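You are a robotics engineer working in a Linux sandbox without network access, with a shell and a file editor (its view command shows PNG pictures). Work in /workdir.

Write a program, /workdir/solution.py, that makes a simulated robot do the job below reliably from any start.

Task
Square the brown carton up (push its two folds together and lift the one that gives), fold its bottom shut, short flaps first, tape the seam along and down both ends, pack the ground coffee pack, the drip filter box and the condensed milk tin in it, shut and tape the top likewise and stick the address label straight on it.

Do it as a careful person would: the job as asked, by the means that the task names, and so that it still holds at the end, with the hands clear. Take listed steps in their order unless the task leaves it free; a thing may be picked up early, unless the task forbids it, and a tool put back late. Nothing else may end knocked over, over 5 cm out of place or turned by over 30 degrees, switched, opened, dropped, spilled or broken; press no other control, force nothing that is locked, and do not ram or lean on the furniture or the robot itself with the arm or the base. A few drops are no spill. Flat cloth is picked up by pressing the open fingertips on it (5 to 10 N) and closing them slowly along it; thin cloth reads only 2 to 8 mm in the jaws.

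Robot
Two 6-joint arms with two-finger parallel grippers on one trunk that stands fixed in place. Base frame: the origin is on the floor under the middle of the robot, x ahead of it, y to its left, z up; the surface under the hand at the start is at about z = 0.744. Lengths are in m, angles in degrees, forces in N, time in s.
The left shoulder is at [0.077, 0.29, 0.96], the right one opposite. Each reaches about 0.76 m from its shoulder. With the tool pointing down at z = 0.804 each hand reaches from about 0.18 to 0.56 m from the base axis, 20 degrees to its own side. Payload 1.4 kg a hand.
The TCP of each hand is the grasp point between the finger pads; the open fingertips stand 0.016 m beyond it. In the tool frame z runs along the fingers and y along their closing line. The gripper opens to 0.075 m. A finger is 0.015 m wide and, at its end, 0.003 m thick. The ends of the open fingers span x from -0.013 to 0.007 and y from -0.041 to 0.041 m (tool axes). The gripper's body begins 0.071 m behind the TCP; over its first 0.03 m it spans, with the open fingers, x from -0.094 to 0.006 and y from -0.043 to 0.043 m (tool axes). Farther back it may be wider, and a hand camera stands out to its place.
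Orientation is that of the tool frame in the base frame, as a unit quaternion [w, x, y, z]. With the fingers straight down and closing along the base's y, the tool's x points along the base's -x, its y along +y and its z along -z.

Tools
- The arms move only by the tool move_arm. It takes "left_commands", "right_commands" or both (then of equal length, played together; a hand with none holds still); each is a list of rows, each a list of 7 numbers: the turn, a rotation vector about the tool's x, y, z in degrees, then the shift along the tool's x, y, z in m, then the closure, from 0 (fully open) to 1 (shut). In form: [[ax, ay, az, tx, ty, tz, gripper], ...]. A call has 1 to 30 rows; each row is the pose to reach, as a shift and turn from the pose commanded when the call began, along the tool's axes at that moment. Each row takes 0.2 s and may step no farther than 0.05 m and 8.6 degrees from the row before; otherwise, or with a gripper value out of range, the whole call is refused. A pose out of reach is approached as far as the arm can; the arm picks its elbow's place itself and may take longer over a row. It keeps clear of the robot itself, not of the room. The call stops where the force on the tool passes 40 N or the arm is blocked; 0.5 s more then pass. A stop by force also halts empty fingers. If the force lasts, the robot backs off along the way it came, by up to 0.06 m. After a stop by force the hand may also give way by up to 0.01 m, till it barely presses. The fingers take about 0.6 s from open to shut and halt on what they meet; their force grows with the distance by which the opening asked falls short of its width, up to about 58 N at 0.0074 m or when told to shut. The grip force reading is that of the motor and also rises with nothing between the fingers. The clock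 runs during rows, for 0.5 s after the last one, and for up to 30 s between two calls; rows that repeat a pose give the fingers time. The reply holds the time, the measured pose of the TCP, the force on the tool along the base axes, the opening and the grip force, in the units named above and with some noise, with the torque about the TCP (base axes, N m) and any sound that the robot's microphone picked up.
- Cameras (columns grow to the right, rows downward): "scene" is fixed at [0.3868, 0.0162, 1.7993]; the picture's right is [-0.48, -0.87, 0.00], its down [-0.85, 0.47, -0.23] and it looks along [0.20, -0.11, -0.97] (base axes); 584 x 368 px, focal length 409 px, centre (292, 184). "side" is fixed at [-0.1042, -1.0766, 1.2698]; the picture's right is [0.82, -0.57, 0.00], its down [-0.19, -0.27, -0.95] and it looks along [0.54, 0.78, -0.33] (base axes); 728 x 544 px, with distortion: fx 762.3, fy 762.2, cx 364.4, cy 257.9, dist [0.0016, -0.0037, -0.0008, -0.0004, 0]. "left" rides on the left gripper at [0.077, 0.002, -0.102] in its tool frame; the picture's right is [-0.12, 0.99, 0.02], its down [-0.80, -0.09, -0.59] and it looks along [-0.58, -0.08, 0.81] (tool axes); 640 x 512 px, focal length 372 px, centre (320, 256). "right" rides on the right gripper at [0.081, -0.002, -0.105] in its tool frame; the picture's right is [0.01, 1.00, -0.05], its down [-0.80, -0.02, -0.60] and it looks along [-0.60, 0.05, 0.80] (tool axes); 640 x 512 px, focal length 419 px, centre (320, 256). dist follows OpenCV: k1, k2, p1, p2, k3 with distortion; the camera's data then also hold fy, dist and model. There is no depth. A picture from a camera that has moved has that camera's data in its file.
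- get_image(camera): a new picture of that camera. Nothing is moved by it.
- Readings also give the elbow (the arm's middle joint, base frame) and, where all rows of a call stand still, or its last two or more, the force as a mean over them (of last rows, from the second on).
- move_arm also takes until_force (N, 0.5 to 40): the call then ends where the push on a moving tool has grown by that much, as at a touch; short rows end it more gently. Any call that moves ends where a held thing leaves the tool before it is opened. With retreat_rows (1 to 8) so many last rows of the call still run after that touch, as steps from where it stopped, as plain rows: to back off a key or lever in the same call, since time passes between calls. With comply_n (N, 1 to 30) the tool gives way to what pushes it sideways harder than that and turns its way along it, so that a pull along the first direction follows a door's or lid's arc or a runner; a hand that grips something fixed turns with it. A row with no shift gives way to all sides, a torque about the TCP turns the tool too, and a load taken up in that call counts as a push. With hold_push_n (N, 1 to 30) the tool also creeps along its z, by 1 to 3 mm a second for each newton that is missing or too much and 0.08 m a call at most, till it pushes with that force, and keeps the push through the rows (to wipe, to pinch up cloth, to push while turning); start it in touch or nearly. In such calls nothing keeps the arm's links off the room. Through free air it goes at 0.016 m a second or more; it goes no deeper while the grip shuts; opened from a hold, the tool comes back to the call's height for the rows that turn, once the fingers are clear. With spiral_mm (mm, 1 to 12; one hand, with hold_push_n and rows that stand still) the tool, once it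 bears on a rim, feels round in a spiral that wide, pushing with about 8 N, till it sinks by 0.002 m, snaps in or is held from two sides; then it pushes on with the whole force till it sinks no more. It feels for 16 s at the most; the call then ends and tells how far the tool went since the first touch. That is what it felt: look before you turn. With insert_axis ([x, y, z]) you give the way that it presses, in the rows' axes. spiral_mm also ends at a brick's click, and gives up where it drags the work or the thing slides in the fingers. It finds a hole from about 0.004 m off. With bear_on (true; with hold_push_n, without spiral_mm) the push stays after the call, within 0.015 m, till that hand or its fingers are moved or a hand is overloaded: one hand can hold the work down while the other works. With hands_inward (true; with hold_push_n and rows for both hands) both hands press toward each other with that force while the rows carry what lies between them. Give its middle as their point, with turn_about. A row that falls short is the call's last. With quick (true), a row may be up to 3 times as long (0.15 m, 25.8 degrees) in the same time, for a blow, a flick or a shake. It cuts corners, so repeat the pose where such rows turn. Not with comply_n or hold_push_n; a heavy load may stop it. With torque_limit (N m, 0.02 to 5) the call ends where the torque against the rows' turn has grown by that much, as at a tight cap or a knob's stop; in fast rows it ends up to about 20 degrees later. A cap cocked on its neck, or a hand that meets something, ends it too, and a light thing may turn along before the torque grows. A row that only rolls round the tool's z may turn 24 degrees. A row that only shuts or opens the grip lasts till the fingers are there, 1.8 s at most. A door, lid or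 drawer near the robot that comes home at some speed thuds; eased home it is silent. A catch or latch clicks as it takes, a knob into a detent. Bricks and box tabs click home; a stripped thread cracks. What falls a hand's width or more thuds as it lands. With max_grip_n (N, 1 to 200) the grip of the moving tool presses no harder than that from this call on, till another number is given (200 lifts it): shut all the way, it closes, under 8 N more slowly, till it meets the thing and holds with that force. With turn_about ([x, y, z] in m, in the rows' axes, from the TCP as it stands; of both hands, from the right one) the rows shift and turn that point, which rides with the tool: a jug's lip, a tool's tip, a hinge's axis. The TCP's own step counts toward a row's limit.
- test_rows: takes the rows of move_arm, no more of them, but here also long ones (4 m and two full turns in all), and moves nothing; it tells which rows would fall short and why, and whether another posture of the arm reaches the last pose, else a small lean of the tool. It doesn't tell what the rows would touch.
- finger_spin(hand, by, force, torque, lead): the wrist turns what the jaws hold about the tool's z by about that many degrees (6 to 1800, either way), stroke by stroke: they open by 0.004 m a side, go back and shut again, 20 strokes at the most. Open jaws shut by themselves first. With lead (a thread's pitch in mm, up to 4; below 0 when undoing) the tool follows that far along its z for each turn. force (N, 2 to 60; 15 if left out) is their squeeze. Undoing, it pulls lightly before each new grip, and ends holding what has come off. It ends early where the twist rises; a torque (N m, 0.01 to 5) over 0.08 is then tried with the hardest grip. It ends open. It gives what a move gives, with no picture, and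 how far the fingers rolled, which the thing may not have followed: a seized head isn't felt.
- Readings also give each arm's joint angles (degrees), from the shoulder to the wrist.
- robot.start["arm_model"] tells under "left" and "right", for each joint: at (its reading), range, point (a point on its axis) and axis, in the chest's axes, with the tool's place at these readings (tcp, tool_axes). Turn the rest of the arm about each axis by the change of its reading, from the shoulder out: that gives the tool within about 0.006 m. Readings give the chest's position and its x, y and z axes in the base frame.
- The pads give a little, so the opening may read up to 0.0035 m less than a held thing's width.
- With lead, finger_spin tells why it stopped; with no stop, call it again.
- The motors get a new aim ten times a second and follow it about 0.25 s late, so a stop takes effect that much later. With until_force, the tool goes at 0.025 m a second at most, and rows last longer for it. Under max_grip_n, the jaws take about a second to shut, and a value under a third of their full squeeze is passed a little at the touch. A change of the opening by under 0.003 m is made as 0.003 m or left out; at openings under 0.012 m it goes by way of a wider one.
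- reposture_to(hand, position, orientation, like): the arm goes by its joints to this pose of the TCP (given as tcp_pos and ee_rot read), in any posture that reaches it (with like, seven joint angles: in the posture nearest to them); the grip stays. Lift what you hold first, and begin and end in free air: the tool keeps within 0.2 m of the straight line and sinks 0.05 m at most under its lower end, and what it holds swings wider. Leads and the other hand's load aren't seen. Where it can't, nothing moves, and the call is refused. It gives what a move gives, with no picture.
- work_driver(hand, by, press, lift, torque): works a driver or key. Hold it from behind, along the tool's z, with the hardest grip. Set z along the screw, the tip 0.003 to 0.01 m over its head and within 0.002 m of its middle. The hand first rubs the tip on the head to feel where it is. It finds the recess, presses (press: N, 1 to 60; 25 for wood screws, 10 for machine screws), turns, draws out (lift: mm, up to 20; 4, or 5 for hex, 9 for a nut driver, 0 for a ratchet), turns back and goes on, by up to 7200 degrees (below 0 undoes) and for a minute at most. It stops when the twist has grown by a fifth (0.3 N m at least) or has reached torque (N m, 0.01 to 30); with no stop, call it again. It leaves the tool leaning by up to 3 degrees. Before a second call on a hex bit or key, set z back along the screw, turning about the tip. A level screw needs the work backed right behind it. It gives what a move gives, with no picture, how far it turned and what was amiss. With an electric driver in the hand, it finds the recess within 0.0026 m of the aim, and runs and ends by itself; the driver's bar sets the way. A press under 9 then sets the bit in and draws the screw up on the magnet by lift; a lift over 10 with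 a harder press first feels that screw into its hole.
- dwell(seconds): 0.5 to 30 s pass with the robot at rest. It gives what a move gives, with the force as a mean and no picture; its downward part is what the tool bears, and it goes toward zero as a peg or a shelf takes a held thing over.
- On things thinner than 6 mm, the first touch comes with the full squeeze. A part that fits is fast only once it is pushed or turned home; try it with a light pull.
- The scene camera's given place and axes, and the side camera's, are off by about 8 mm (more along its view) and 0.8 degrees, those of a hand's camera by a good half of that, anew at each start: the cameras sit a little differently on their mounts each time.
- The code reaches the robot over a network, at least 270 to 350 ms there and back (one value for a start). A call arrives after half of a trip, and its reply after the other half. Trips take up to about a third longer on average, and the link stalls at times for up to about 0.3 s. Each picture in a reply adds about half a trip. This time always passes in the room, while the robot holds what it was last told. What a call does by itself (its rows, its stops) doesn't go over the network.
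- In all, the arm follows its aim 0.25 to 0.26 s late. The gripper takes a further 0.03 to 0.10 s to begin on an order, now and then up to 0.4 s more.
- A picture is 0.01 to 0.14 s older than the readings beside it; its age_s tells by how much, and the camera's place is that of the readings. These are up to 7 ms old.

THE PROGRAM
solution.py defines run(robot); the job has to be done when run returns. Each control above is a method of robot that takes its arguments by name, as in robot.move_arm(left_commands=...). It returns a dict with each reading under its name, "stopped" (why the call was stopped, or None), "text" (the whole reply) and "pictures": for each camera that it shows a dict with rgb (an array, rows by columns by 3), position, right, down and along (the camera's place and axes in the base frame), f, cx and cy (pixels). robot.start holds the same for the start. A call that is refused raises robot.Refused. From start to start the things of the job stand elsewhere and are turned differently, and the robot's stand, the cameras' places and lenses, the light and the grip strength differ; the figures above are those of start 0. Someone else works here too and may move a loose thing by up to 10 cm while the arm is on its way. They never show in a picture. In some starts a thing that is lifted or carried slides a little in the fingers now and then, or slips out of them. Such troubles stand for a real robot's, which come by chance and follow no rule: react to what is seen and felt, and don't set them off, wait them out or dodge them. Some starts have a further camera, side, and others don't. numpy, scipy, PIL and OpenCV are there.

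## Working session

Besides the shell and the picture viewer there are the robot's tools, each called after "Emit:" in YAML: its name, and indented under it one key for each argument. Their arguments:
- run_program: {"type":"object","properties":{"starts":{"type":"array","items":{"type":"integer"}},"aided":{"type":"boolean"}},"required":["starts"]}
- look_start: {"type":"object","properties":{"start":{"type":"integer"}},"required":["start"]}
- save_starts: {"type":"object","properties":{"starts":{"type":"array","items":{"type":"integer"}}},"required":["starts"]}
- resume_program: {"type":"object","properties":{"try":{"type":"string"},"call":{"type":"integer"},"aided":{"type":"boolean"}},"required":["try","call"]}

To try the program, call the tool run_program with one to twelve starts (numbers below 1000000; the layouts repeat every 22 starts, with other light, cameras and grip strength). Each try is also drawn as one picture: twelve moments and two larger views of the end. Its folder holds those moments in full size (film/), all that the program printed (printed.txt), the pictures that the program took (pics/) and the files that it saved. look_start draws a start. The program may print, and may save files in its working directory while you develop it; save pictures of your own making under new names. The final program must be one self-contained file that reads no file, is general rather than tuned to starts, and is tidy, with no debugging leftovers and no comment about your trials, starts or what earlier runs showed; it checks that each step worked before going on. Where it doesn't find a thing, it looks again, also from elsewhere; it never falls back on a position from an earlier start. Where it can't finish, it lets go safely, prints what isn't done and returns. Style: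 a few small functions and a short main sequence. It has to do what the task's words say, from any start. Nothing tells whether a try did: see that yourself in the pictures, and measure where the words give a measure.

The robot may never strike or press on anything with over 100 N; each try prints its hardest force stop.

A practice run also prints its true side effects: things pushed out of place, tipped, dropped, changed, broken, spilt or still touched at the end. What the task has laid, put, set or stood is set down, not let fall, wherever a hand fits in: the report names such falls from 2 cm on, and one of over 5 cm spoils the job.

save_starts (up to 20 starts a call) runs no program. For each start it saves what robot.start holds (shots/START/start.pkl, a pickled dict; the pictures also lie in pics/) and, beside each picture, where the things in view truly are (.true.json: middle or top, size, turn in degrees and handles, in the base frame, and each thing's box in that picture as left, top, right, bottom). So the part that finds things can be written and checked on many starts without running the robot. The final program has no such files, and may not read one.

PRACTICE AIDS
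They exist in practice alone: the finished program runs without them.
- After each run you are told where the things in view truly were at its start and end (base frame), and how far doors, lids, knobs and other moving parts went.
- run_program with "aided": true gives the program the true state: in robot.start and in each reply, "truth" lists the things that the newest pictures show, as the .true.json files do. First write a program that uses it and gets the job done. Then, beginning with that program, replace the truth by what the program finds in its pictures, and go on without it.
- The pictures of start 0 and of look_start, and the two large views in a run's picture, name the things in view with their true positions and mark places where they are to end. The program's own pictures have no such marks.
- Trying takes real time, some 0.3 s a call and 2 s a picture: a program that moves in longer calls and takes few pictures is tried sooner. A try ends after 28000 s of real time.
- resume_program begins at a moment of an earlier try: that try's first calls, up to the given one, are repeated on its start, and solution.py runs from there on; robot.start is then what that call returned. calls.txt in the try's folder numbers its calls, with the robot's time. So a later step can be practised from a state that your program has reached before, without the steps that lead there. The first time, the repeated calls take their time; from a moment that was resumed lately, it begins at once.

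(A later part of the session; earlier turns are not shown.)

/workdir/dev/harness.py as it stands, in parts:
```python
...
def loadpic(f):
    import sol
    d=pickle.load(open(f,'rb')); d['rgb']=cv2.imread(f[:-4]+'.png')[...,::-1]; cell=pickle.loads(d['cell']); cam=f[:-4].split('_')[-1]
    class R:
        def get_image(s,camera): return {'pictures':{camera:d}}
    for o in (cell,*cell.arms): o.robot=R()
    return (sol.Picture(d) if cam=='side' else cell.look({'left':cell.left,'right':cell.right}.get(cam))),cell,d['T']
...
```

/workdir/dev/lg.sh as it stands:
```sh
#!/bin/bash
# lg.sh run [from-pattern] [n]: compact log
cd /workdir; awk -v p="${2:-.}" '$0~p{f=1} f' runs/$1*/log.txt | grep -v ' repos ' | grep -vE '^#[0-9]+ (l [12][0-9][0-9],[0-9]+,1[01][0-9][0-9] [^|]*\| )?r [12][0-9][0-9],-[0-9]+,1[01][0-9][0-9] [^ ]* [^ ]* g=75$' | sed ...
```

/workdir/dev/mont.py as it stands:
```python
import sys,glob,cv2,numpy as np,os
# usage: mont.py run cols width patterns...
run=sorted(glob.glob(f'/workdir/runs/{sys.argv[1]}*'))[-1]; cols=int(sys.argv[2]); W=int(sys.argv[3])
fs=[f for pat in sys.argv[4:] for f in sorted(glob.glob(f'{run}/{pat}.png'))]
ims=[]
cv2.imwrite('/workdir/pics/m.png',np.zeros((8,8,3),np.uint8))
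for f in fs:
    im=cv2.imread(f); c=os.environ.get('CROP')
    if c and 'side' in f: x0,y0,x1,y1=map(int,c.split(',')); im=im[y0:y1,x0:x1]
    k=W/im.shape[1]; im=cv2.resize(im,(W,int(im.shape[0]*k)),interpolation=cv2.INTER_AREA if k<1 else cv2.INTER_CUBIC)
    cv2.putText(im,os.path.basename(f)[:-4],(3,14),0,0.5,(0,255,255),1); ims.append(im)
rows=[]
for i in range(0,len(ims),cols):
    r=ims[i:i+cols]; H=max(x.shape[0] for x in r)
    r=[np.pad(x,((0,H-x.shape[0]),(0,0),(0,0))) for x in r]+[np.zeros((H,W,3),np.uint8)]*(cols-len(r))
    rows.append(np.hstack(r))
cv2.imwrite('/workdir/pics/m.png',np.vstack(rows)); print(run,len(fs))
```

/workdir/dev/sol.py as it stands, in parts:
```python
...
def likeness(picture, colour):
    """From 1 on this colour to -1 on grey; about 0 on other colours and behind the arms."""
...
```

View /workdir/pics/m.png

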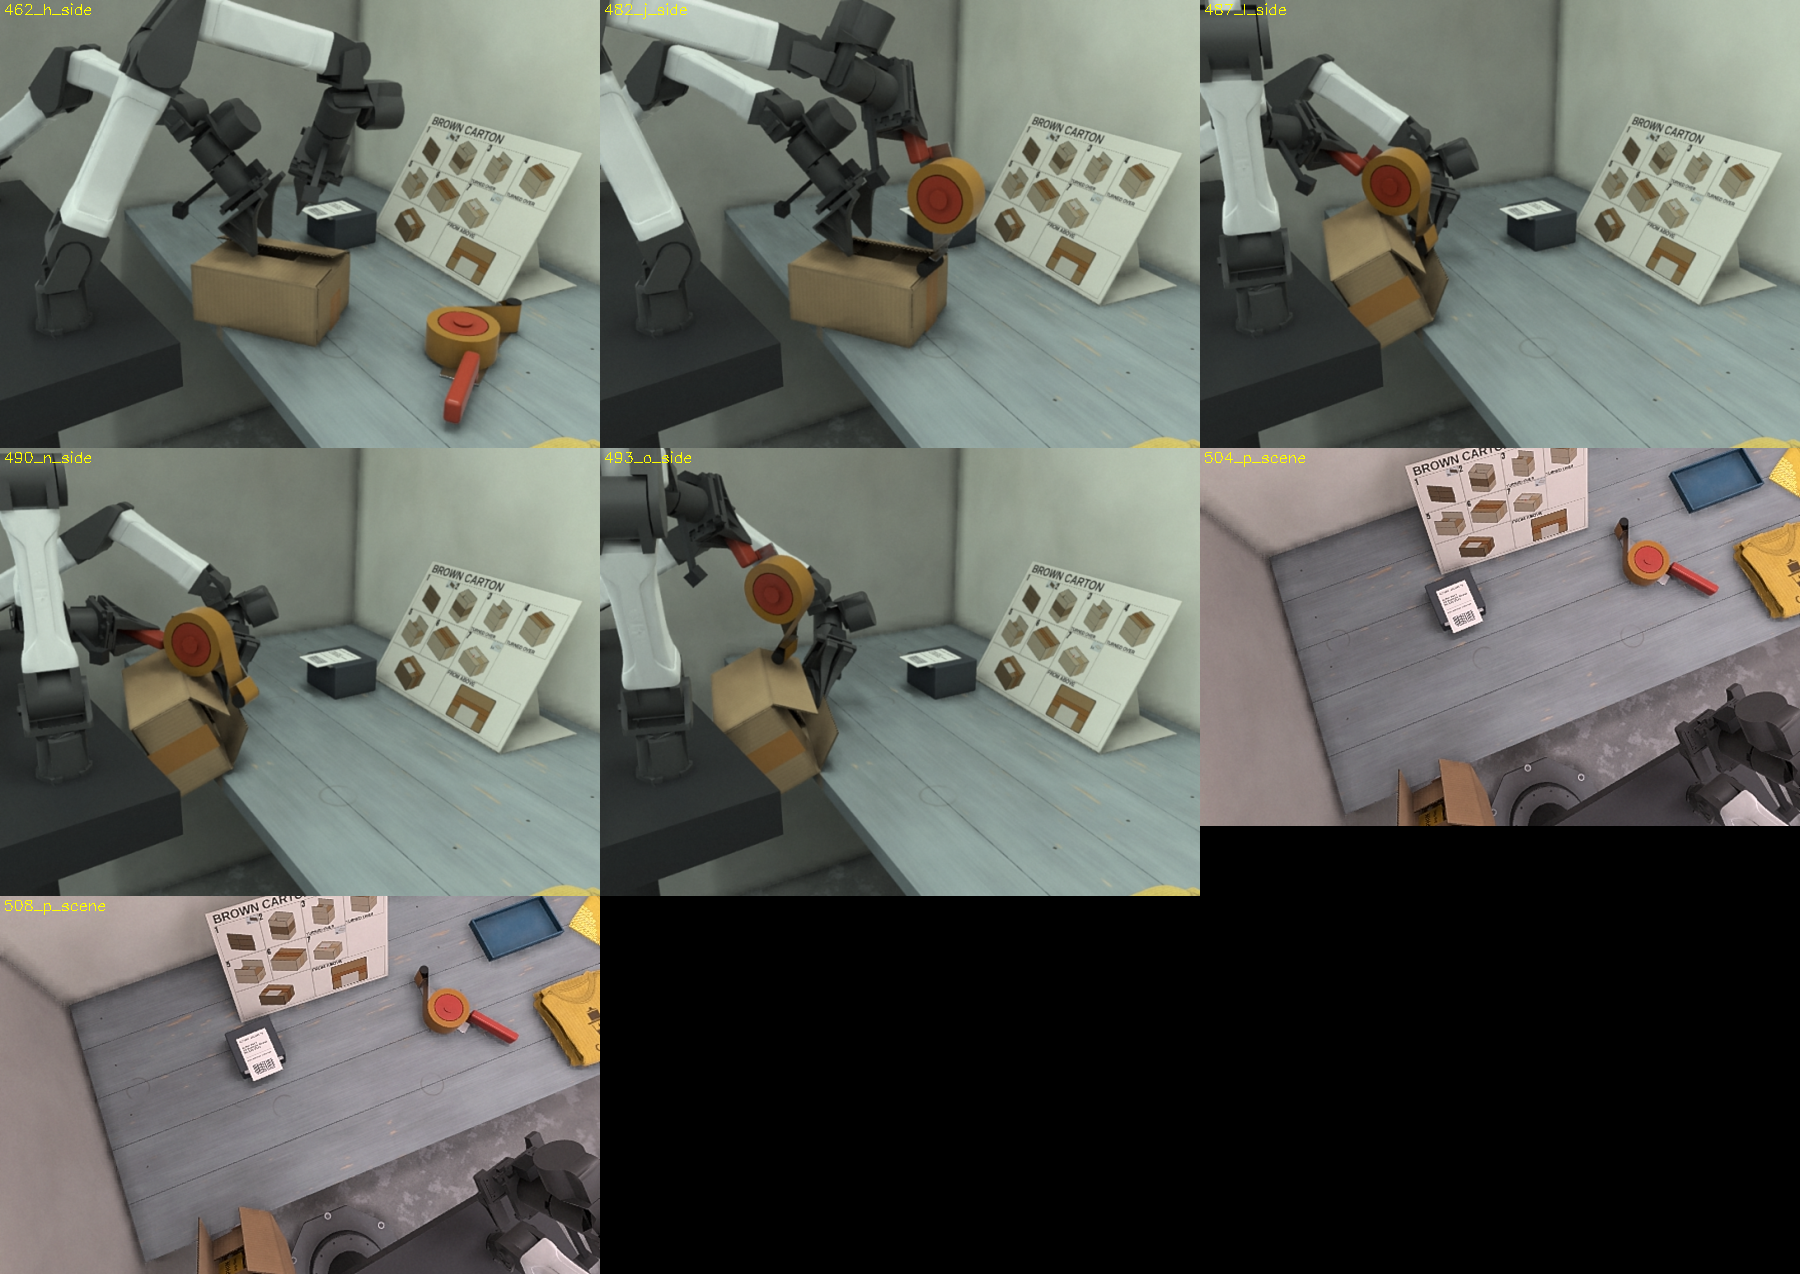

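```bash
cd /workdir; cat dev/tr.py; dev/lg.sh 072_start0 '#446' 17 | cut -c1-150; cd dev; for s in 0 1 4 8; do python3 tr.py 072_start$s '*_[ehj]'; done 2>&1 | cut -c1-200
```

```text
# tr.py run pat : fingertips in the true carton frame
from exp import *
from p1 import *
from exp import flap
def fc(pose,gap,box,each=False,**ang):
    P=np.concatenate([panel(flap(box,k,a),0.216 if k in('front','back') else 0.138,0.076,0.003) for k,a in ang.items()])
    local=pose.inverse()(P); d=[round(1000*(local@f[:,:3].T+f[:,3]).max(1).min()) for f in hand_faces(round(gap,3))]
    return d if each else min(d)
if __name__=='__main__':
  run=glob.glob(f'/workdir/runs/{sys.argv[1]}*')[0]; g=pickle.load(open(run+'/st/state_end.pkl','rb'))['gauge']; print('gauge',I(g*1000))
  for f in sorted(glob.glob(f'{run}/{sys.argv[2]}_s*.pkl')):
    pic,c,T=loadpic(f); t=T['brown carton']; up=t['centre'][2]<.84; e='top' if up else 'bottom'
    box=true_box(p=type('P',(),dict(T=T)),c=c,depth=SHORT if up else LONG)+g*[1,1,0]
    A={k:T.get(f'brown carton {k if not up else dict(front="back",back="front").get(k,k)} {e} flap',{}).get('now',0) for k in HINGE}
    print(f[-14:-4],'box off',I(c.carton.inverse()(box.p)*1000),I(A.values()))
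    for a in c.arms:
        if np.linalg.norm(a.pose.p-box.p)<.16: print('   ',a.side[0],*[I(box.inverse()(a.pose(POINT+s*(a.gap/2+.002)*Y))*1000) for s in ((1,-1) if a.gap>.02 else (0,))],{k[0]:(min(d),int(np.argmin(d))) for k in A for d in [fc(a.pose,a.gap,box,1,**{k:A[k]})] if min(d)<12})
#446 l 435,-175,853 d=-2,-1,-2/2 F=-2,1,2 g=2
   e [520,-245,797 yaw -68 tilt 90] ftf=79 ltf=89 rtf=89
#448 l 454,-168,888 d=0,0,-1/0 F=0,0,-3 g=38
#449 l 424,-119,899 d=0,-1,-4/1 F=2,-2,-1 g=38
#450 l 327,-148,922 d=-3,0,-1/1 F=1,0,-3 g=52
#451 l 349,-203,906 d=2,0,1/1 F=-3,5,2 g=2
#452 l 407,-185,854 d=5,1,-1/3 F=-3,3,3 g=2
#453 l 351,-186,865 d=-2,1,-2/1 F=3,-3,-1 g=2
#454 r 434,-314,886 d=-4,1,0/1 F=-1,0,0 g=0
#455 l 354,-184,850 d=-2,2,-7/2 F=-1,-1,0 g=3 | r 439,-313,868 d=2,7,10/3 F=2,-4,23 g=0
#456 l 338,-140,857 d=-2,0,-3/2 F=0,-2,-4 g=11
#457 l 409,-205,942 d=1,-6,4/2 F=-3,5,-1 g=75
#459 l 410,-207,868 d=12,2,6/3 F=0,2,5 g=75
#460 l 407,-202,853 d=34,-28,35/11 F=-1,2,24 g=75
#461 r 441,-311,949 d=3,3,0/1 F=2,0,-2 g=0
   h [478,-211,796 yaw -58 tilt 90] btf=90 ftf=75 ltf=90 rtf=90
MARK shut_top 462
gauge 6,1,-2
197_e_side box off 4,8,0 0,89,76,88
    l -85,16,15 {'b': (0, 0), 'l': (3, 1)}
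212_h_side box off 4,-9,0 90,90,81,90
    l -44,59,-4 -40,-20,-8 {'f': (-4, 1), 'b': (-3, 0), 'l': (-4, 1)}
    r 48,-14,91 {}
231_j_side box off 0,-10,0 90,90,90,90
    l -41,57,-6 -40,-22,-7 {'f': (-3, 1), 'b': (-3, 0), 'l': (-2, 0)}
447_e_side box off 3,8,0 0,89,79,89
    l -81,17,5 {'b': (-4, 0), 'l': (-5, 1)}
462_h_side box off -6,-7,0 90,90,75,90
    l -40,55,-3 -30,-24,-7 {'f': (-4, 1), 'b': (-4, 0), 'l': (-3, 0)}
    r 57,-8,90 {}
482_j_side box off -1,-3,0 90,90,68,90
    l -35,59,1 -31,-20,-4 {'f': (-3, 1), 'b': (-3, 0), 'l': (-3, 1)}
gauge 4,5,0
gauge -4,-6,-1
237_e_side box off 24,8,0 0,89,77,89
    l -104,17,18 {'b': (-3, 1)}
259_h_side box off -2,-5,0 90,90,84,90
    l -38,52,-4 -34,-26,-7 {'f': (-3, 1), 'b': (-3, 0), 'l': (-3, 1)}
    r 55,-17,91 {}
279_j_side box off -6,-9,0 90,90,90,90
    l -37,52,-6 -34,-26,-6 {'f': (-3, 1), 'b': (-3, 0), 'l': (-3, 1)}
474_e_side box off -2,12,0 0,89,81,89
    l -79,16,7 {'b': (-1, 0), 'l': (-4, 1)}
490_h_side box off 0,5,0 90,90,87,90
    l -40,40,-4 -36,-38,-6 {'f': (-3, 1), 'b': (-3, 0), 'l': (-3, 1)}
    r 52,-26,90 {}
511_j_side box off 2,2,0 90,90,90,90
    l -37,41,-4 -35,-37,-3 {'f': (-3, 1), 'b': (-3, 0), 'l': (-2, 0)}
gauge -10,3,-1
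234_e_side box off 4,6,0 0,89,77,89
    l -85,17,16 {'b': (-1, 1), 'l': (4, 1)}
250_h_side box off 3,-4,0 90,90,84,90
    l -42,51,-4 -40,-27,-7 {'f': (-3, 1), 'b': (-3, 0), 'l': (-2, 0)}
    r 49,-19,90 {}
271_j_side box off 0,-7,0 90,90,88,90
    l -42,50,-6 -40,-28,-7 {'f': (-4, 1), 'b': (-4, 0), 'l': (-3, 0)}
483_e_side box off -5,12,0 1,89,80,89
    l -77,17,9 {'b': (-1, 0), 'l': (-4, 1)}
498_h_side box off 1,4,0 90,90,87,90
    l -38,44,-2 -32,-35,-6 {'f': (-3, 1), 'b': (-2, 0), 'l': (-3, 1)}
    r 51,-21,91 {}
518_j_side box off 1,0,0 90,90,90,90
    l -34,45,-2 -31,-34,-3 {'f': (-3, 1), 'b': (-3, 0), 'l': (-2, 0)}
```

```bash
cd /workdir; for s in 5 1 4; do dev/lg.sh 072_start$s 'MARK inverted' 70 | cut -c1-150 | awk '{print} /STOPPED/{n++; if(n==1 && '$s'!=5) exit} /MARK (shut|end)/{exit}'; echo; done
```

```text
MARK inverted 174
  SEEN carton 434,-176 -72 1 q=0.92 err 3,6,3/0 [361,-207,874 yaw -72 tilt 90] ftf=1 ltf=1 lw=79
#179 r 447,-351,1047 d=4,-2,0/1 F=-6,2,-4 g=0
#180 l 321,-81,1034 d=-2,-1,-2/1 F=-3,3,-2 g=75
#181 l 340,-133,978 d=-1,0,-2/1 F=0,2,0 g=3
#182 l 347,-146,978 d=0,1,-1/1 F=-4,5,0 g=3
#183 l 346,-146,979 d=-3,8,-8/3 F=0,1,2 g=3 | r 416,-280,978 d=4,-2,2/1 F=5,-4,5 g=0
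   A [370,-219,874 yaw -71 tilt 90] ftf=1 ltf=1 lw=87 rbf=43
#185 l 348,-145,978 d=1,1,-2/1 F=1,-2,3 g=3 | r 433,-327,993 d=1,-3,0/0 F=-4,2,-2 g=0
#186 l 348,-145,978 d=1,2,-3/1 F=-1,0,4 g=3 | r 441,-260,938 d=-5,9,5/3 F=-1,3,5 g=0
   A [370,-220,874 yaw -71 tilt 90] ftf=1 lw=87 rbf=88
#188 r 468,-286,1046 d=6,-2,-1/2 F=-3,1,-2 g=0
#189 l 352,-44,1031 d=1,2,-2/1 F=3,-2,1 g=0
#190 r 378,-242,1030 d=-1,-1,0/1 F=3,-1,3 g=53
#191 r 381,-241,979 d=2,0,-1/1 F=4,-2,5 g=3
#192 l 374,-105,968 d=1,11,-4/3 F=-5,10,2 g=0 | r 378,-241,979 d=3,-8,-3/2 F=5,-3,6 g=3
   A [373,-220,874 yaw -73 tilt 90] bbf=-4 lbf=25 ltf=1 lw=83 rbf=44
#194 l 363,-74,989 d=1,0,-1/0 F=2,-4,1 g=0 | r 380,-242,979 d=1,-1,-1/1 F=-1,-1,1 g=3
#195 l 409,-92,922 d=6,9,4/3 F=-5,12,13 g=0 | r 381,-245,979 d=3,-6,-1/2 F=-1,-6,1 g=3
   A [376,-224,875 yaw -75 tilt 90] bbf=-9 lbf=8 ltf=1 lw=78 rbf=45
#197 r 379,-243,1036 d=0,-3,1/0 F=-1,1,-2 g=75
#198 r 440,-218,1035 d=-1,0,1/1 F=-4,0,-3 g=75
#199 r 429,-194,923 d=-2,-1,0/1 F=-1,0,1 g=75
   c [375,-243,874 yaw -76 tilt 90] bbf=-2 lbf=8 ltf=1 lw=84 rbf=44
#201 l 465,-20,994 d=-2,4,-6/2 F=0,0,2 g=53
#202 l 485,-79,984 d=0,-1,3/0 F=1,0,2 g=0
  NOTE STOPPED shut_and_tape the fingers missed the flap
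#203 r 423,-214,1083 d=2,0,2/1 F=-5,1,-4 g=75
#204 l 473,-37,1119 d=2,1,3/1 F=-5,3,-3 g=75
  SEEN carton 449,-217 -75 0 q=0.82 err 2,5,3/1 [375,-244,874 yaw -76 tilt 90] bbf=-2 lbf=8 ltf=1 lw=84 rbf=40
#209 r 447,-351,1045 d=4,-2,-1/1 F=4,-2,2 g=0
#210 l 343,-114,1037 d=-1,1,1/1 F=-4,4,-2 g=75
#211 l 363,-175,988 d=4,-6,8/3 F=0,0,3 g=2
#212 l 352,-156,989 d=5,-9,9/3 F=3,-3,4 g=2
#213 l 350,-155,989 d=0,0,3/1 F=3,-4,5 g=2 | r 409,-277,975 d=-3,1,-1/1 F=4,-1,1 g=0
   A [378,-249,875 yaw -72 tilt 90] bbf=-2 lbf=31 ltf=1 lw=84 rbf=42
#215 l 351,-154,988 d=4,-8,9/3 F=4,-7,6 g=2 | r 427,-319,997 d=-5,6,3/2 F=-4,5,2 g=0
#216 l 352,-154,988 d=5,-6,8/3 F=0,-2,-1 g=2 | r 435,-249,944 d=-11,20,12/7 F=0,10,14 g=0
   A [380,-247,874 yaw -72 tilt 90] bbf=-4 fbf=-1 lbf=31 lw=83 rbf=48
#218 r 467,-284,1047 d=6,0,1/2 F=-4,1,-3 g=0
#219 l 349,-44,1031 d=-2,2,-3/1 F=3,-3,1 g=0
#220 r 384,-250,1029 d=0,-1,-1/1 F=2,0,0 g=52
#221 r 385,-249,978 d=1,0,-2/1 F=-5,1,0 g=3
#222 l 379,-124,972 d=1,0,1/0 F=-3,4,-2 g=0 | r 382,-247,980 d=3,-6,-2/2 F=4,1,6 g=3
   A [386,-257,875 yaw -73 tilt 90] bbf=-1 lbf=15 ltf=1 lw=84 rbf=39
#224 l 367,-84,990 d=1,-2,0/0 F=4,-4,1 g=0 | r 384,-248,979 d=0,1,0/1 F=3,2,6 g=3
#225 l 408,-107,916 d=1,2,-2/1 F=0,0,2 g=0 | r 384,-249,979 d=1,0,-1/1 F=-4,0,-3 g=3
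   A [387,-260,875 yaw -73 tilt 90] bbf=-1 btf=1 lbf=15 ltf=1 lw=84 rbf=39
#227 r 382,-248,1034 d=-2,1,-1/0 F=0,1,-2 g=75
#228 r 443,-221,1033 d=0,1,0/1 F=-4,1,-4 g=75
#229 r 433,-196,923 d=-1,0,-1/1 F=0,-1,1 g=75
   c [387,-261,874 yaw -73 tilt 90] bbf=-1 btf=1 lbf=15 ltf=1 lw=84 rbf=39
#231 l 468,-24,993 d=-2,3,-7/2 F=0,1,2 g=53
#232 l 490,-82,980 d=2,0,-1/1 F=-4,3,0 g=0
  NOTE STOPPED shut_and_tape the fingers missed the flap
#233 r 428,-217,1081 d=5,0,0/2 F=-3,1,-3 g=75
#234 l 477,-41,1119 d=2,0,3/2 F=-2,2,-1 g=75
FAILED the fingers missed the flap
MARK end 234

MARK inverted 206
  SEEN carton 432,-170 -71 1 q=0.91 err 0,4,2/1 [359,-189,868 yaw -72 tilt 90] ftf=1 lw=78
#211 r 462,-353,1047 d=0,2,2/0 F=-6,3,-3 g=0
#212 l 320,-73,1033 d=0,1,-1/0 F=-2,4,-2 g=75
#213 l 340,-127,977 d=2,1,0/1 F=-1,0,0 g=2
#214 l 346,-145,977 d=-1,2,0/1 F=-4,5,0 g=2
#215 l 348,-148,978 d=-2,7,-6/3 F=0,0,1 g=2 | r 415,-280,974 d=3,-2,0/1 F=4,-2,4 g=0
   A [369,-209,868 yaw -71 tilt 90] ftf=1 lw=92 rbf=46
#217 l 348,-146,977 d=1,1,0/1 F=3,-4,6 g=2 | r 434,-326,991 d=2,-2,0/0 F=-4,1,-2 g=0
#218 l 348,-147,977 d=0,0,-1/1 F=2,-5,5 g=2 | r 442,-261,935 d=-4,8,5/3 F=0,2,4 g=0
   A [367,-211,868 yaw -71 tilt 90] ftf=1 lw=87
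#220 r 469,-286,1044 d=7,-2,-1/2 F=-4,1,-2 g=0
#221 l 351,-45,1028 d=0,1,-3/1 F=3,-2,2 g=0
#222 r 378,-244,1027 d=0,-1,-1/1 F=4,0,1 g=53
#223 r 377,-243,975 d=-2,-1,-2/1 F=-1,0,1 g=2
#224 l 371,-103,962 d=-1,15,-8/4 F=-5,12,1 g=0 | r 376,-243,975 d=2,-8,-5/3 F=0,-6,0 g=2
   A [368,-211,868 yaw -73 tilt 90] bbf=-3 lbf=23 lw=83 rbf=46
#226 l 360,-77,987 d=-1,-1,-1/0 F=3,-3,1 g=0 | r 378,-244,975 d=-1,-1,-2/1 F=-3,-1,0 g=2
#227 l 406,-95,920 d=4,8,4/2 F=-2,9,14 g=0 | r 383,-248,975 d=4,-6,-2/2 F=1,-5,1 g=2
   A [374,-218,868 yaw -74 tilt 90] bbf=-10 lbf=8 lw=78 rbf=46
#229 r 377,-242,1032 d=-1,1,0/0 F=3,1,2 g=74
#230 r 443,-222,1031 d=1,0,0/0 F=-3,1,-2 g=74
#231 r 431,-197,920 d=-2,-1,-1/1 F=1,-1,1 g=74
   c [374,-232,868 yaw -76 tilt 90] bbf=-2 lbf=8 lw=84 rbf=45
#233 l 467,-23,992 d=-2,4,-6/2 F=1,0,2 g=52
#234 l 487,-81,981 d=1,0,1/1 F=-6,2,0 g=0
  NOTE STOPPED shut_and_tape the fingers missed the flap

MARK inverted 204
#205 l 230,125,1112 d=0,0,0/0 F=-2,2,-2 g=75 | r 243,-249,1088 d=0,-1,0/1 F=0,0,0 g=74
  SEEN carton 440,-183 -72 1 q=0.92 err 4,4,2/-1 [367,-199,869 yaw -71 tilt 90] bbf=-1 ftf=1 ltf=1 lw=80
#209 r 441,-351,1042 d=1,-2,0/1 F=-5,2,-2 g=0
#210 l 329,-86,1032 d=0,0,1/0 F=-4,4,-2 g=75
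#211 l 347,-140,975 d=0,0,0/1 F=4,-3,6 g=3
#212 l 348,-146,974 d=1,0,0/1 F=-3,4,1 g=2
#213 l 348,-148,975 d=-2,7,-7/3 F=-4,7,-1 g=2 | r 415,-280,973 d=4,-2,2/1 F=4,-2,5 g=0
   A [372,-205,869 yaw -70 tilt 90] bbf=-1 ltf=1 lw=88 rbf=43
#215 l 349,-146,974 d=2,1,0/1 F=1,-1,6 g=2 | r 433,-323,989 d=0,1,0/0 F=-4,2,-1 g=0
#216 l 349,-147,974 d=1,0,-1/1 F=3,-4,7 g=2 | r 441,-261,932 d=-4,8,4/3 F=-1,2,5 g=0
   A [370,-207,869 yaw -71 tilt 90] bbf=-1 lw=89 rbf=89
#218 r 468,-284,1043 d=7,0,1/2 F=-4,2,-2 g=0
#219 l 352,-44,1025 d=0,2,-3/1 F=2,-1,2 g=0
#220 r 378,-244,1024 d=-2,-2,-1/1 F=3,-1,2 g=53
#221 r 380,-243,973 d=0,0,-2/1 F=2,1,3 g=3
#222 l 375,-114,970 d=1,4,3/1 F=-5,8,5 g=0 | r 379,-242,973 d=3,-7,-4/3 F=-2,-5,0 g=2
   A [372,-207,869 yaw -73 tilt 90] bbf=-2 lbf=32 ltf=1 lw=84 rbf=46
#224 l 363,-78,984 d=1,-1,-1/0 F=3,-3,0 g=0 | r 381,-244,973 d=1,-1,-2/1 F=-1,0,2 g=2
#225 l 419,-121,939 d=15,-18,27/8 F=-1,1,11 g=0 | r 382,-244,973 d=3,-2,-2/2 F=-4,-2,0 g=2
   A [375,-208,869 yaw -74 tilt 90] bbf=-2 btf=4 ftf=-2 lbf=73 ltf=1 lw=87 rbf=46
#227 r 379,-242,1028 d=0,1,-1/0 F=0,0,-2 g=75
#228 r 440,-217,1029 d=-1,0,0/1 F=-5,-1,-3 g=75
#229 r 427,-186,920 d=-6,5,1/2 F=-2,3,4 g=75
   c [375,-213,869 yaw -73 tilt 90] bbf=-2 btf=2 lbf=92 ltf=1 lw=88 rbf=85
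#231 l 464,-19,987 d=-4,4,-9/2 F=0,1,2 g=52
#232 l 488,-76,976 d=2,1,0/1 F=-4,3,1 g=3
#233 l 456,-83,965 d=7,5,3/5 F=2,1,5 g=3
#234 r 401,-257,1035 d=3,-1,-2/1 F=0,1,-1 g=75
#236 l 433,-94,937 d=1,1,10/3 F=1,0,4 g=3
   e [393,-232,875 yaw -70 tilt 85] bbf=77 btf=1 ftf=2 lbf=89 ltf=1 lw=91 rbf=89
#238 l 449,-89,961 d=0,0,-1/0 F=0,0,-3 g=38
#239 l 419,-39,974 d=-1,-1,-2/0 F=2,-2,-1 g=38
#240 l 324,-70,996 d=-1,-2,0/0 F=1,0,-2 g=52
#241 l 343,-122,977 d=0,1,1/0 F=-3,3,0 g=0
  NOTE STOPPED shut_and_tape the fingers missed the flap
```

```bash
cd /workdir/dev; sed -i "s/_s\*.pkl/_s[ic]*.pkl/" tr.py; for s in 5 4 0 8; do python3 tr.py 072_start$s '[12]*_A' | head -13 | tail -6; done 2>&1 | cut -c1-200; cd ..; ls runs/072_start{5,4,1}/*_A_*.png | head -30 | tr '\n' ' '; python3 dev/mont.py 072_start5 2 900 '193_A*' '196_A*'
```

```text
193_A_side box off 0,-2,0 0,44,-4,25
    l -86,-38,34 {'l': (-3, 0)}
    r 33,-74,38 {'f': (-1, 1), 'r': (1, 0)}
196_A_side box off 7,0,0 0,45,-9,8
    l -96,-5,-12 {'l': (-9, 1)}
    r 33,-73,38 {'f': (-2, 1), 'r': (1, 0)}
223_A_side box off -1,-2,0 -1,46,-2,32
    l -79,-39,42 {'l': (-2, 0)}
    r 32,-73,37 {'f': (-2, 1), 'r': (1, 0)}
226_A_side box off 3,1,0 0,46,-2,73
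    l -61,-3,12 {'l': (-2, 0)}
    r 33,-73,37 {'f': (-2, 1), 'r': (0, 0)}
182_A_side box off -1,-1,0 0,46,-1,35
    l -71,-42,48 {'l': (-2, 0)}
    r 32,-74,38 {'f': (-1, 1), 'r': (1, 0)}
185_A_side box off 0,0,0 0,46,-1,79
    l -62,-4,6 {'l': (-2, 0)}
    r 34,-73,38 {'f': (-1, 1), 'r': (0, 0)}
220_A_side box off -1,-1,0 0,45,-2,32
    l -77,-41,43 {'l': (-2, 0)}
    r 32,-75,37 {'f': (0, 1), 'r': (1, 0)}
223_A_side box off -4,0,0 0,45,-2,85
    l -60,-4,4 {'l': (-2, 0)}
    r 36,-75,37 {'f': (1, 0), 'r': (-2, 0)}
runs/072_start1/216_A_side.png runs/072_start1/219_A_side.png runs/072_start1/225_A_side.png runs/072_start1/228_A_side.png runs/072_start1/247_A_side.png runs/072_start1/250_A_side.png runs/072_start1/256_A_side.png runs/072_start1/259_A_side.png runs/072_start1/496_A_side.png runs/072_start1/499_A_side.png runs/072_start1/505_A_side.png runs/072_start1/508_A_side.png runs/072_start4/214_A_side.png runs/072_start4/217_A_side.png runs/072_start4/223_A_side.png runs/072_start4/226_A_side.png runs/072_start4/451_A_side.png runs/072_start4/454_A_side.png runs/072_start4/460_A_side.png runs/072_start4/463_A_side.png runs/072_start5/184_A_side.png runs/072_start5/187_A_side.png runs/072_start5/193_A_side.png runs/072_start5/196_A_side.png runs/072_start5/214_A_side.png runs/072_start5/217_A_side.png runs/072_start5/223_A_side.png runs/072_start5/226_A_side.png /workdir/runs/072_start5 2
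```

View /workdir/pics/m.png

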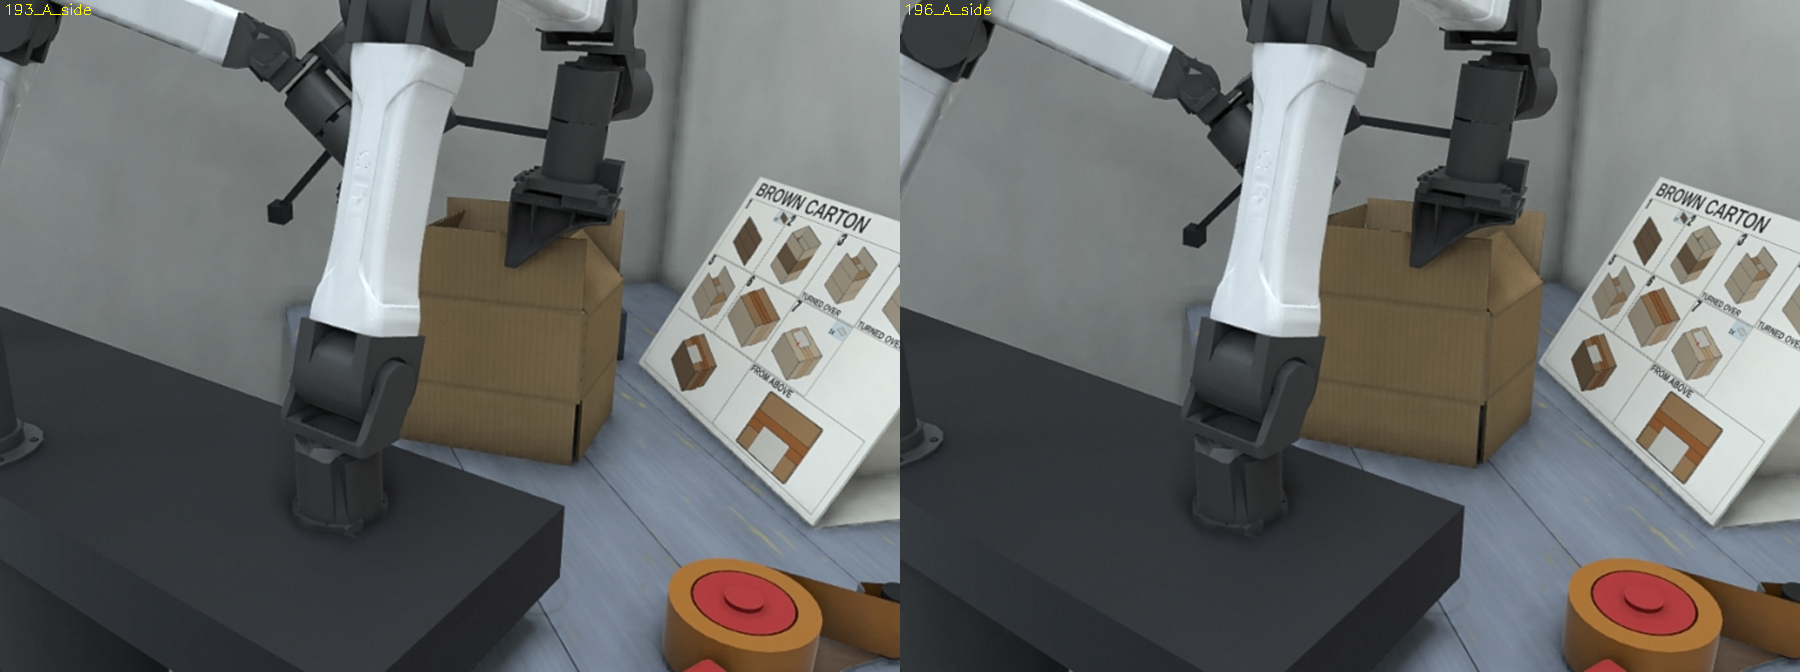

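```bash
cd /workdir; dev/lg.sh 072_start3 'MARK cal' 22 | grep -v '^#' | cut -c1-150; dev/lg.sh 072_start12 'MARK seen' 80 | grep -v '^#' | cut -c1-150 | head -16;  dev/lg.sh 072_start4 'MARK top' 80 | grep -v '^#' | cut -c1-110 | head -12;  dev/lg.sh 072_start8 'MARK tube' 20 | cut -c1-150; ls runs/072_start12 | grep -E '^1[12].*png' | tr '\n' ' '; ls runs/072_start3 | grep -E '^0[67].*png' | tr '\n' ' '; cat dev/mont.py
```

```text
MARK cal 48
  SEEN leafle 812,-118 -5  q=0.54 err ?
  SEEN addres 614,225 -54  q=0.71 err 0,3/2
  SEEN ground 313,258 107 113,47,49 q=0.68 err 3,-2/0 true 120,59,41
  SEEN drip f 312,133 64 52,57,73 q=0.82 err 4,1/-2 true 56,56,70
  SEEN conden 382,285 86 50,57,60 q=0.10 err 1,-1/35 true 56,56,57
  SEEN conden 384,285 50 50,57,60 q=0.13 err 2,0/-1 true 56,56,57
  SEEN conden 382,285 76 52,57,60 q=0.13 err 1,0/25 true 56,56,57
  SEEN conden 383,286 71 51,57,60 q=0.15 err 1,0/20 true 56,56,57
  SEEN conden 382,287 86 52,57,57 q=0.22 err 0,2/35 true 56,56,57
FAILED the condensed milk tin was not found
MARK end 88
MARK seen 76
  SEEN red ta 222,-467 17  q=0.75 err 2,0/1
  CLOSE 0,-3 1 q=0.62
  SEEN red ta 176,-522 27  q=0.88 err 2,-1/2
  SEEN ground 604,89 24 107,52,40 q=0.78 err 2,-1/0 true 108,53,44
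  CLOSE -5,-1 1 q=0.82
  SEEN ground 591,201 40 108,52,42 q=0.87 err 1,0/-1 true 108,53,44
  SEEN drip f 519,4 162 55,55,66 q=0.72 err 1,-2/0 true 56,56,66
  CLOSE 28,-13 9 q=0.66
  NOTE STOPPED clear_away it has been moved
  SEEN drip f 519,4 162 54,55,66 q=0.72 err 1,-1/0 true 56,56,66
  CLOSE 25,-16 63 q=0.65
  NOTE STOPPED clear_away it has been moved
  SEEN drip f 519,5 163 55,55,67 q=0.70 err 1,-1/1 true 56,56,66
  CLOSE 23,-16 62 q=0.64
  NOTE STOPPED clear_away it has been moved
MARK top 536
  SEEN carton 434,-248 -53 0 q=0.89 err 0,1,1/0 [498,-196,795 yaw -53 tilt 90] btf=90 ftf=90 ltf=90 rtf=90
  CLOSE 33,-35 0 q=-0.24
  SEEN addres 576,116 -92  q=0.81 err 2,-1/0
  NOTE label grip -1 0.6
  CLOSE 1,1 0 q=0.74
   v [498,-196,795 yaw -53 tilt 90] btf=90 ftf=90 ltf=90 rtf=90
   x [498,-197,795 yaw -52 tilt 90] btf=90 ftf=90 ltf=90 rtf=90
  SEEN carton 433,-251 -54 -1 q=0.62 err 0,-1,1/-2 [498,-197,795 yaw -52 tilt 90] btf=90 ftf=90 ltf=90 rtf=90
  NOTE STOPPED stick_label the carton does not look as it should
  SEEN carton 434,-249 -53 0 q=0.61 err 0,1,1/-1 [498,-197,795 yaw -52 tilt 90] btf=90 ftf=90 ltf=90 rtf=90
  NOTE STOPPED stick_label the carton does not look as it should
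MARK tube 178
  SEEN carton 358,-123 -100 0 q=0.95 err -2,-2,-2/0 [415,-136,743 yaw -100 tilt 0] btf=-1 lw=86
  NOTE raising 0.219
#183 l 287,-28,890 d=-3,3,-12/3 F=-1,0,2 g=75
  CLOSE -2,5 1 q=0.99
#186 l 317,-87,903 d=4,-2,11/3 F=0,0,4 g=3
#187 l 503,-137,990 d=1,2,0/0 F=-9,6,-3 g=3
#188 l 499,-136,965 d=-3,2,-5/1 F=8,-4,0 g=3
#189 l 482,-75,1012 d=1,0,-3/0 F=6,-3,0 g=53
  SEEN carton 434,-177 -71 1 q=0.66 err 1,3,3/1 [369,-204,867 yaw -72 tilt 90] ftf=1 ltf=1 lw=81
  NOTE STOPPED stand_up the carton does not look as it should
  SEEN carton 434,-177 -71 1 q=0.65 err 0,3,3/1 [369,-204,867 yaw -72 tilt 90] ftf=1 ltf=1 lw=81
  NOTE STOPPED stand_up the carton does not look as it should
  SEEN carton 434,-177 -71 1 q=0.88 err 0,3,3/1 [369,-204,867 yaw -72 tilt 90] ftf=1 ltf=1 lw=81
MARK inverted 201
  SEEN carton 436,-178 -71 1 q=0.70 err 2,4,3/1 [369,-204,867 yaw -72 tilt 90] ftf=1 ltf=1 lw=81
#206 r 446,-351,1039 d=3,-2,-2/1 F=-2,0,-2 g=0
#207 l 324,-84,1030 d=0,-1,-1/1 F=-3,4,-2 g=75
#208 l 344,-137,976 d=2,-1,2/1 F=3,-2,5 g=2
#209 l 349,-146,976 d=2,0,2/1 F=-4,5,1 g=2
112_p_scene.png 113_p_left.png 114_p_right.png 116_p_scene.png 117_p_left.png 118_p_right.png 122_p_left.png 126_p_scene.png 127_p_left.png 128_p_right.png 060_p_right.png 062_p_scene.png 063_p_left.png 064_p_right.png 066_p_scene.png 067_p_left.png 068_p_right.png 070_p_scene.png 071_p_left.png 072_p_right.png 074_p_scene.png 075_p_left.png 076_p_right.png 078_p_scene.png 079_p_left.png import sys,glob,cv2,numpy as np,os
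# usage: mont.py run cols width patterns...
run=sorted(glob.glob(f'/workdir/runs/{sys.argv[1]}*'))[-1]; cols=int(sys.argv[2]); W=int(sys.argv[3])
fs=[f for pat in sys.argv[4:] for f in sorted(glob.glob(f'{run}/{pat}.png'))]
ims=[]
cv2.imwrite('/workdir/pics/m.png',np.zeros((8,8,3),np.uint8))
for f in fs:
    im=cv2.imread(f); c=os.environ.get('CROP')
    if c and 'side' in f: x0,y0,x1,y1=map(int,c.split(',')); im=im[y0:y1,x0:x1]
    k=W/im.shape[1]; im=cv2.resize(im,(W,int(im.shape[0]*k)),interpolation=cv2.INTER_AREA if k<1 else cv2.INTER_CUBIC)
    cv2.putText(im,os.path.basename(f)[:-4],(3,14),0,0.5,(0,255,255),1); ims.append(im)
rows=[]
for i in range(0,len(ims),cols):
    r=ims[i:i+cols]; H=max(x.shape[0] for x in r)
    r=[np.pad(x,((0,H-x.shape[0]),(0,0),(0,0))) for x in r]+[np.zeros((H,W,3),np.uint8)]*(cols-len(r))
    rows.append(np.hstack(r))
cv2.imwrite('/workdir/pics/m.png',np.vstack(rows)); print(run,len(fs))
```

```bash
cd /workdir/dev; cat > lk.py <<'E'
# lk.py W colour:run/pat ... : pictures over their likeness maps
from p1 import *
W=int(sys.argv[1]); cols=[]
for a in sys.argv[2:]:
    col,pat=a.split(':')
    for f in sorted(glob.glob(f'/workdir/runs/{pat}*.pkl')):
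        pic,c,T=loadpic(f); l=likeness(pic,col); H=W*4//5
        im=cv2.imread(f[:-4]+'.png'); cv2.putText(im,f.split('start')[-1][:-4],(3,24),0,0.9,(0,255,255),2)
        cols.append(np.vstack([cv2.resize(x,(W,H),interpolation=cv2.INTER_AREA) for x in (im,np.uint8(l*127+128)[...,None].repeat(3,2))]))
n=1900//W; cols+=[0*cols[0]]*(-len(cols)%n if len(cols)>n else 0)
cv2.imwrite('/workdir/pics/m.png',np.vstack([np.hstack(cols[i:i+n]) for i in range(0,len(cols),n)]))
E
ls ../runs/072_start4 | grep -E '^57.*png' | tr '\n' ' '; python3 lk.py 310 'tin:072_start3/07[012]' 'yellow:072_start12/122' 'card:072_start8/19[123]' 'card:072_start4/59[012]'
```

```text
570_p_scene.png 571_p_left.png 572_p_right.png 574_p_scene.png 575_p_left.png 576_p_right.png 578_p_scene.png 579_p_left.png 
```

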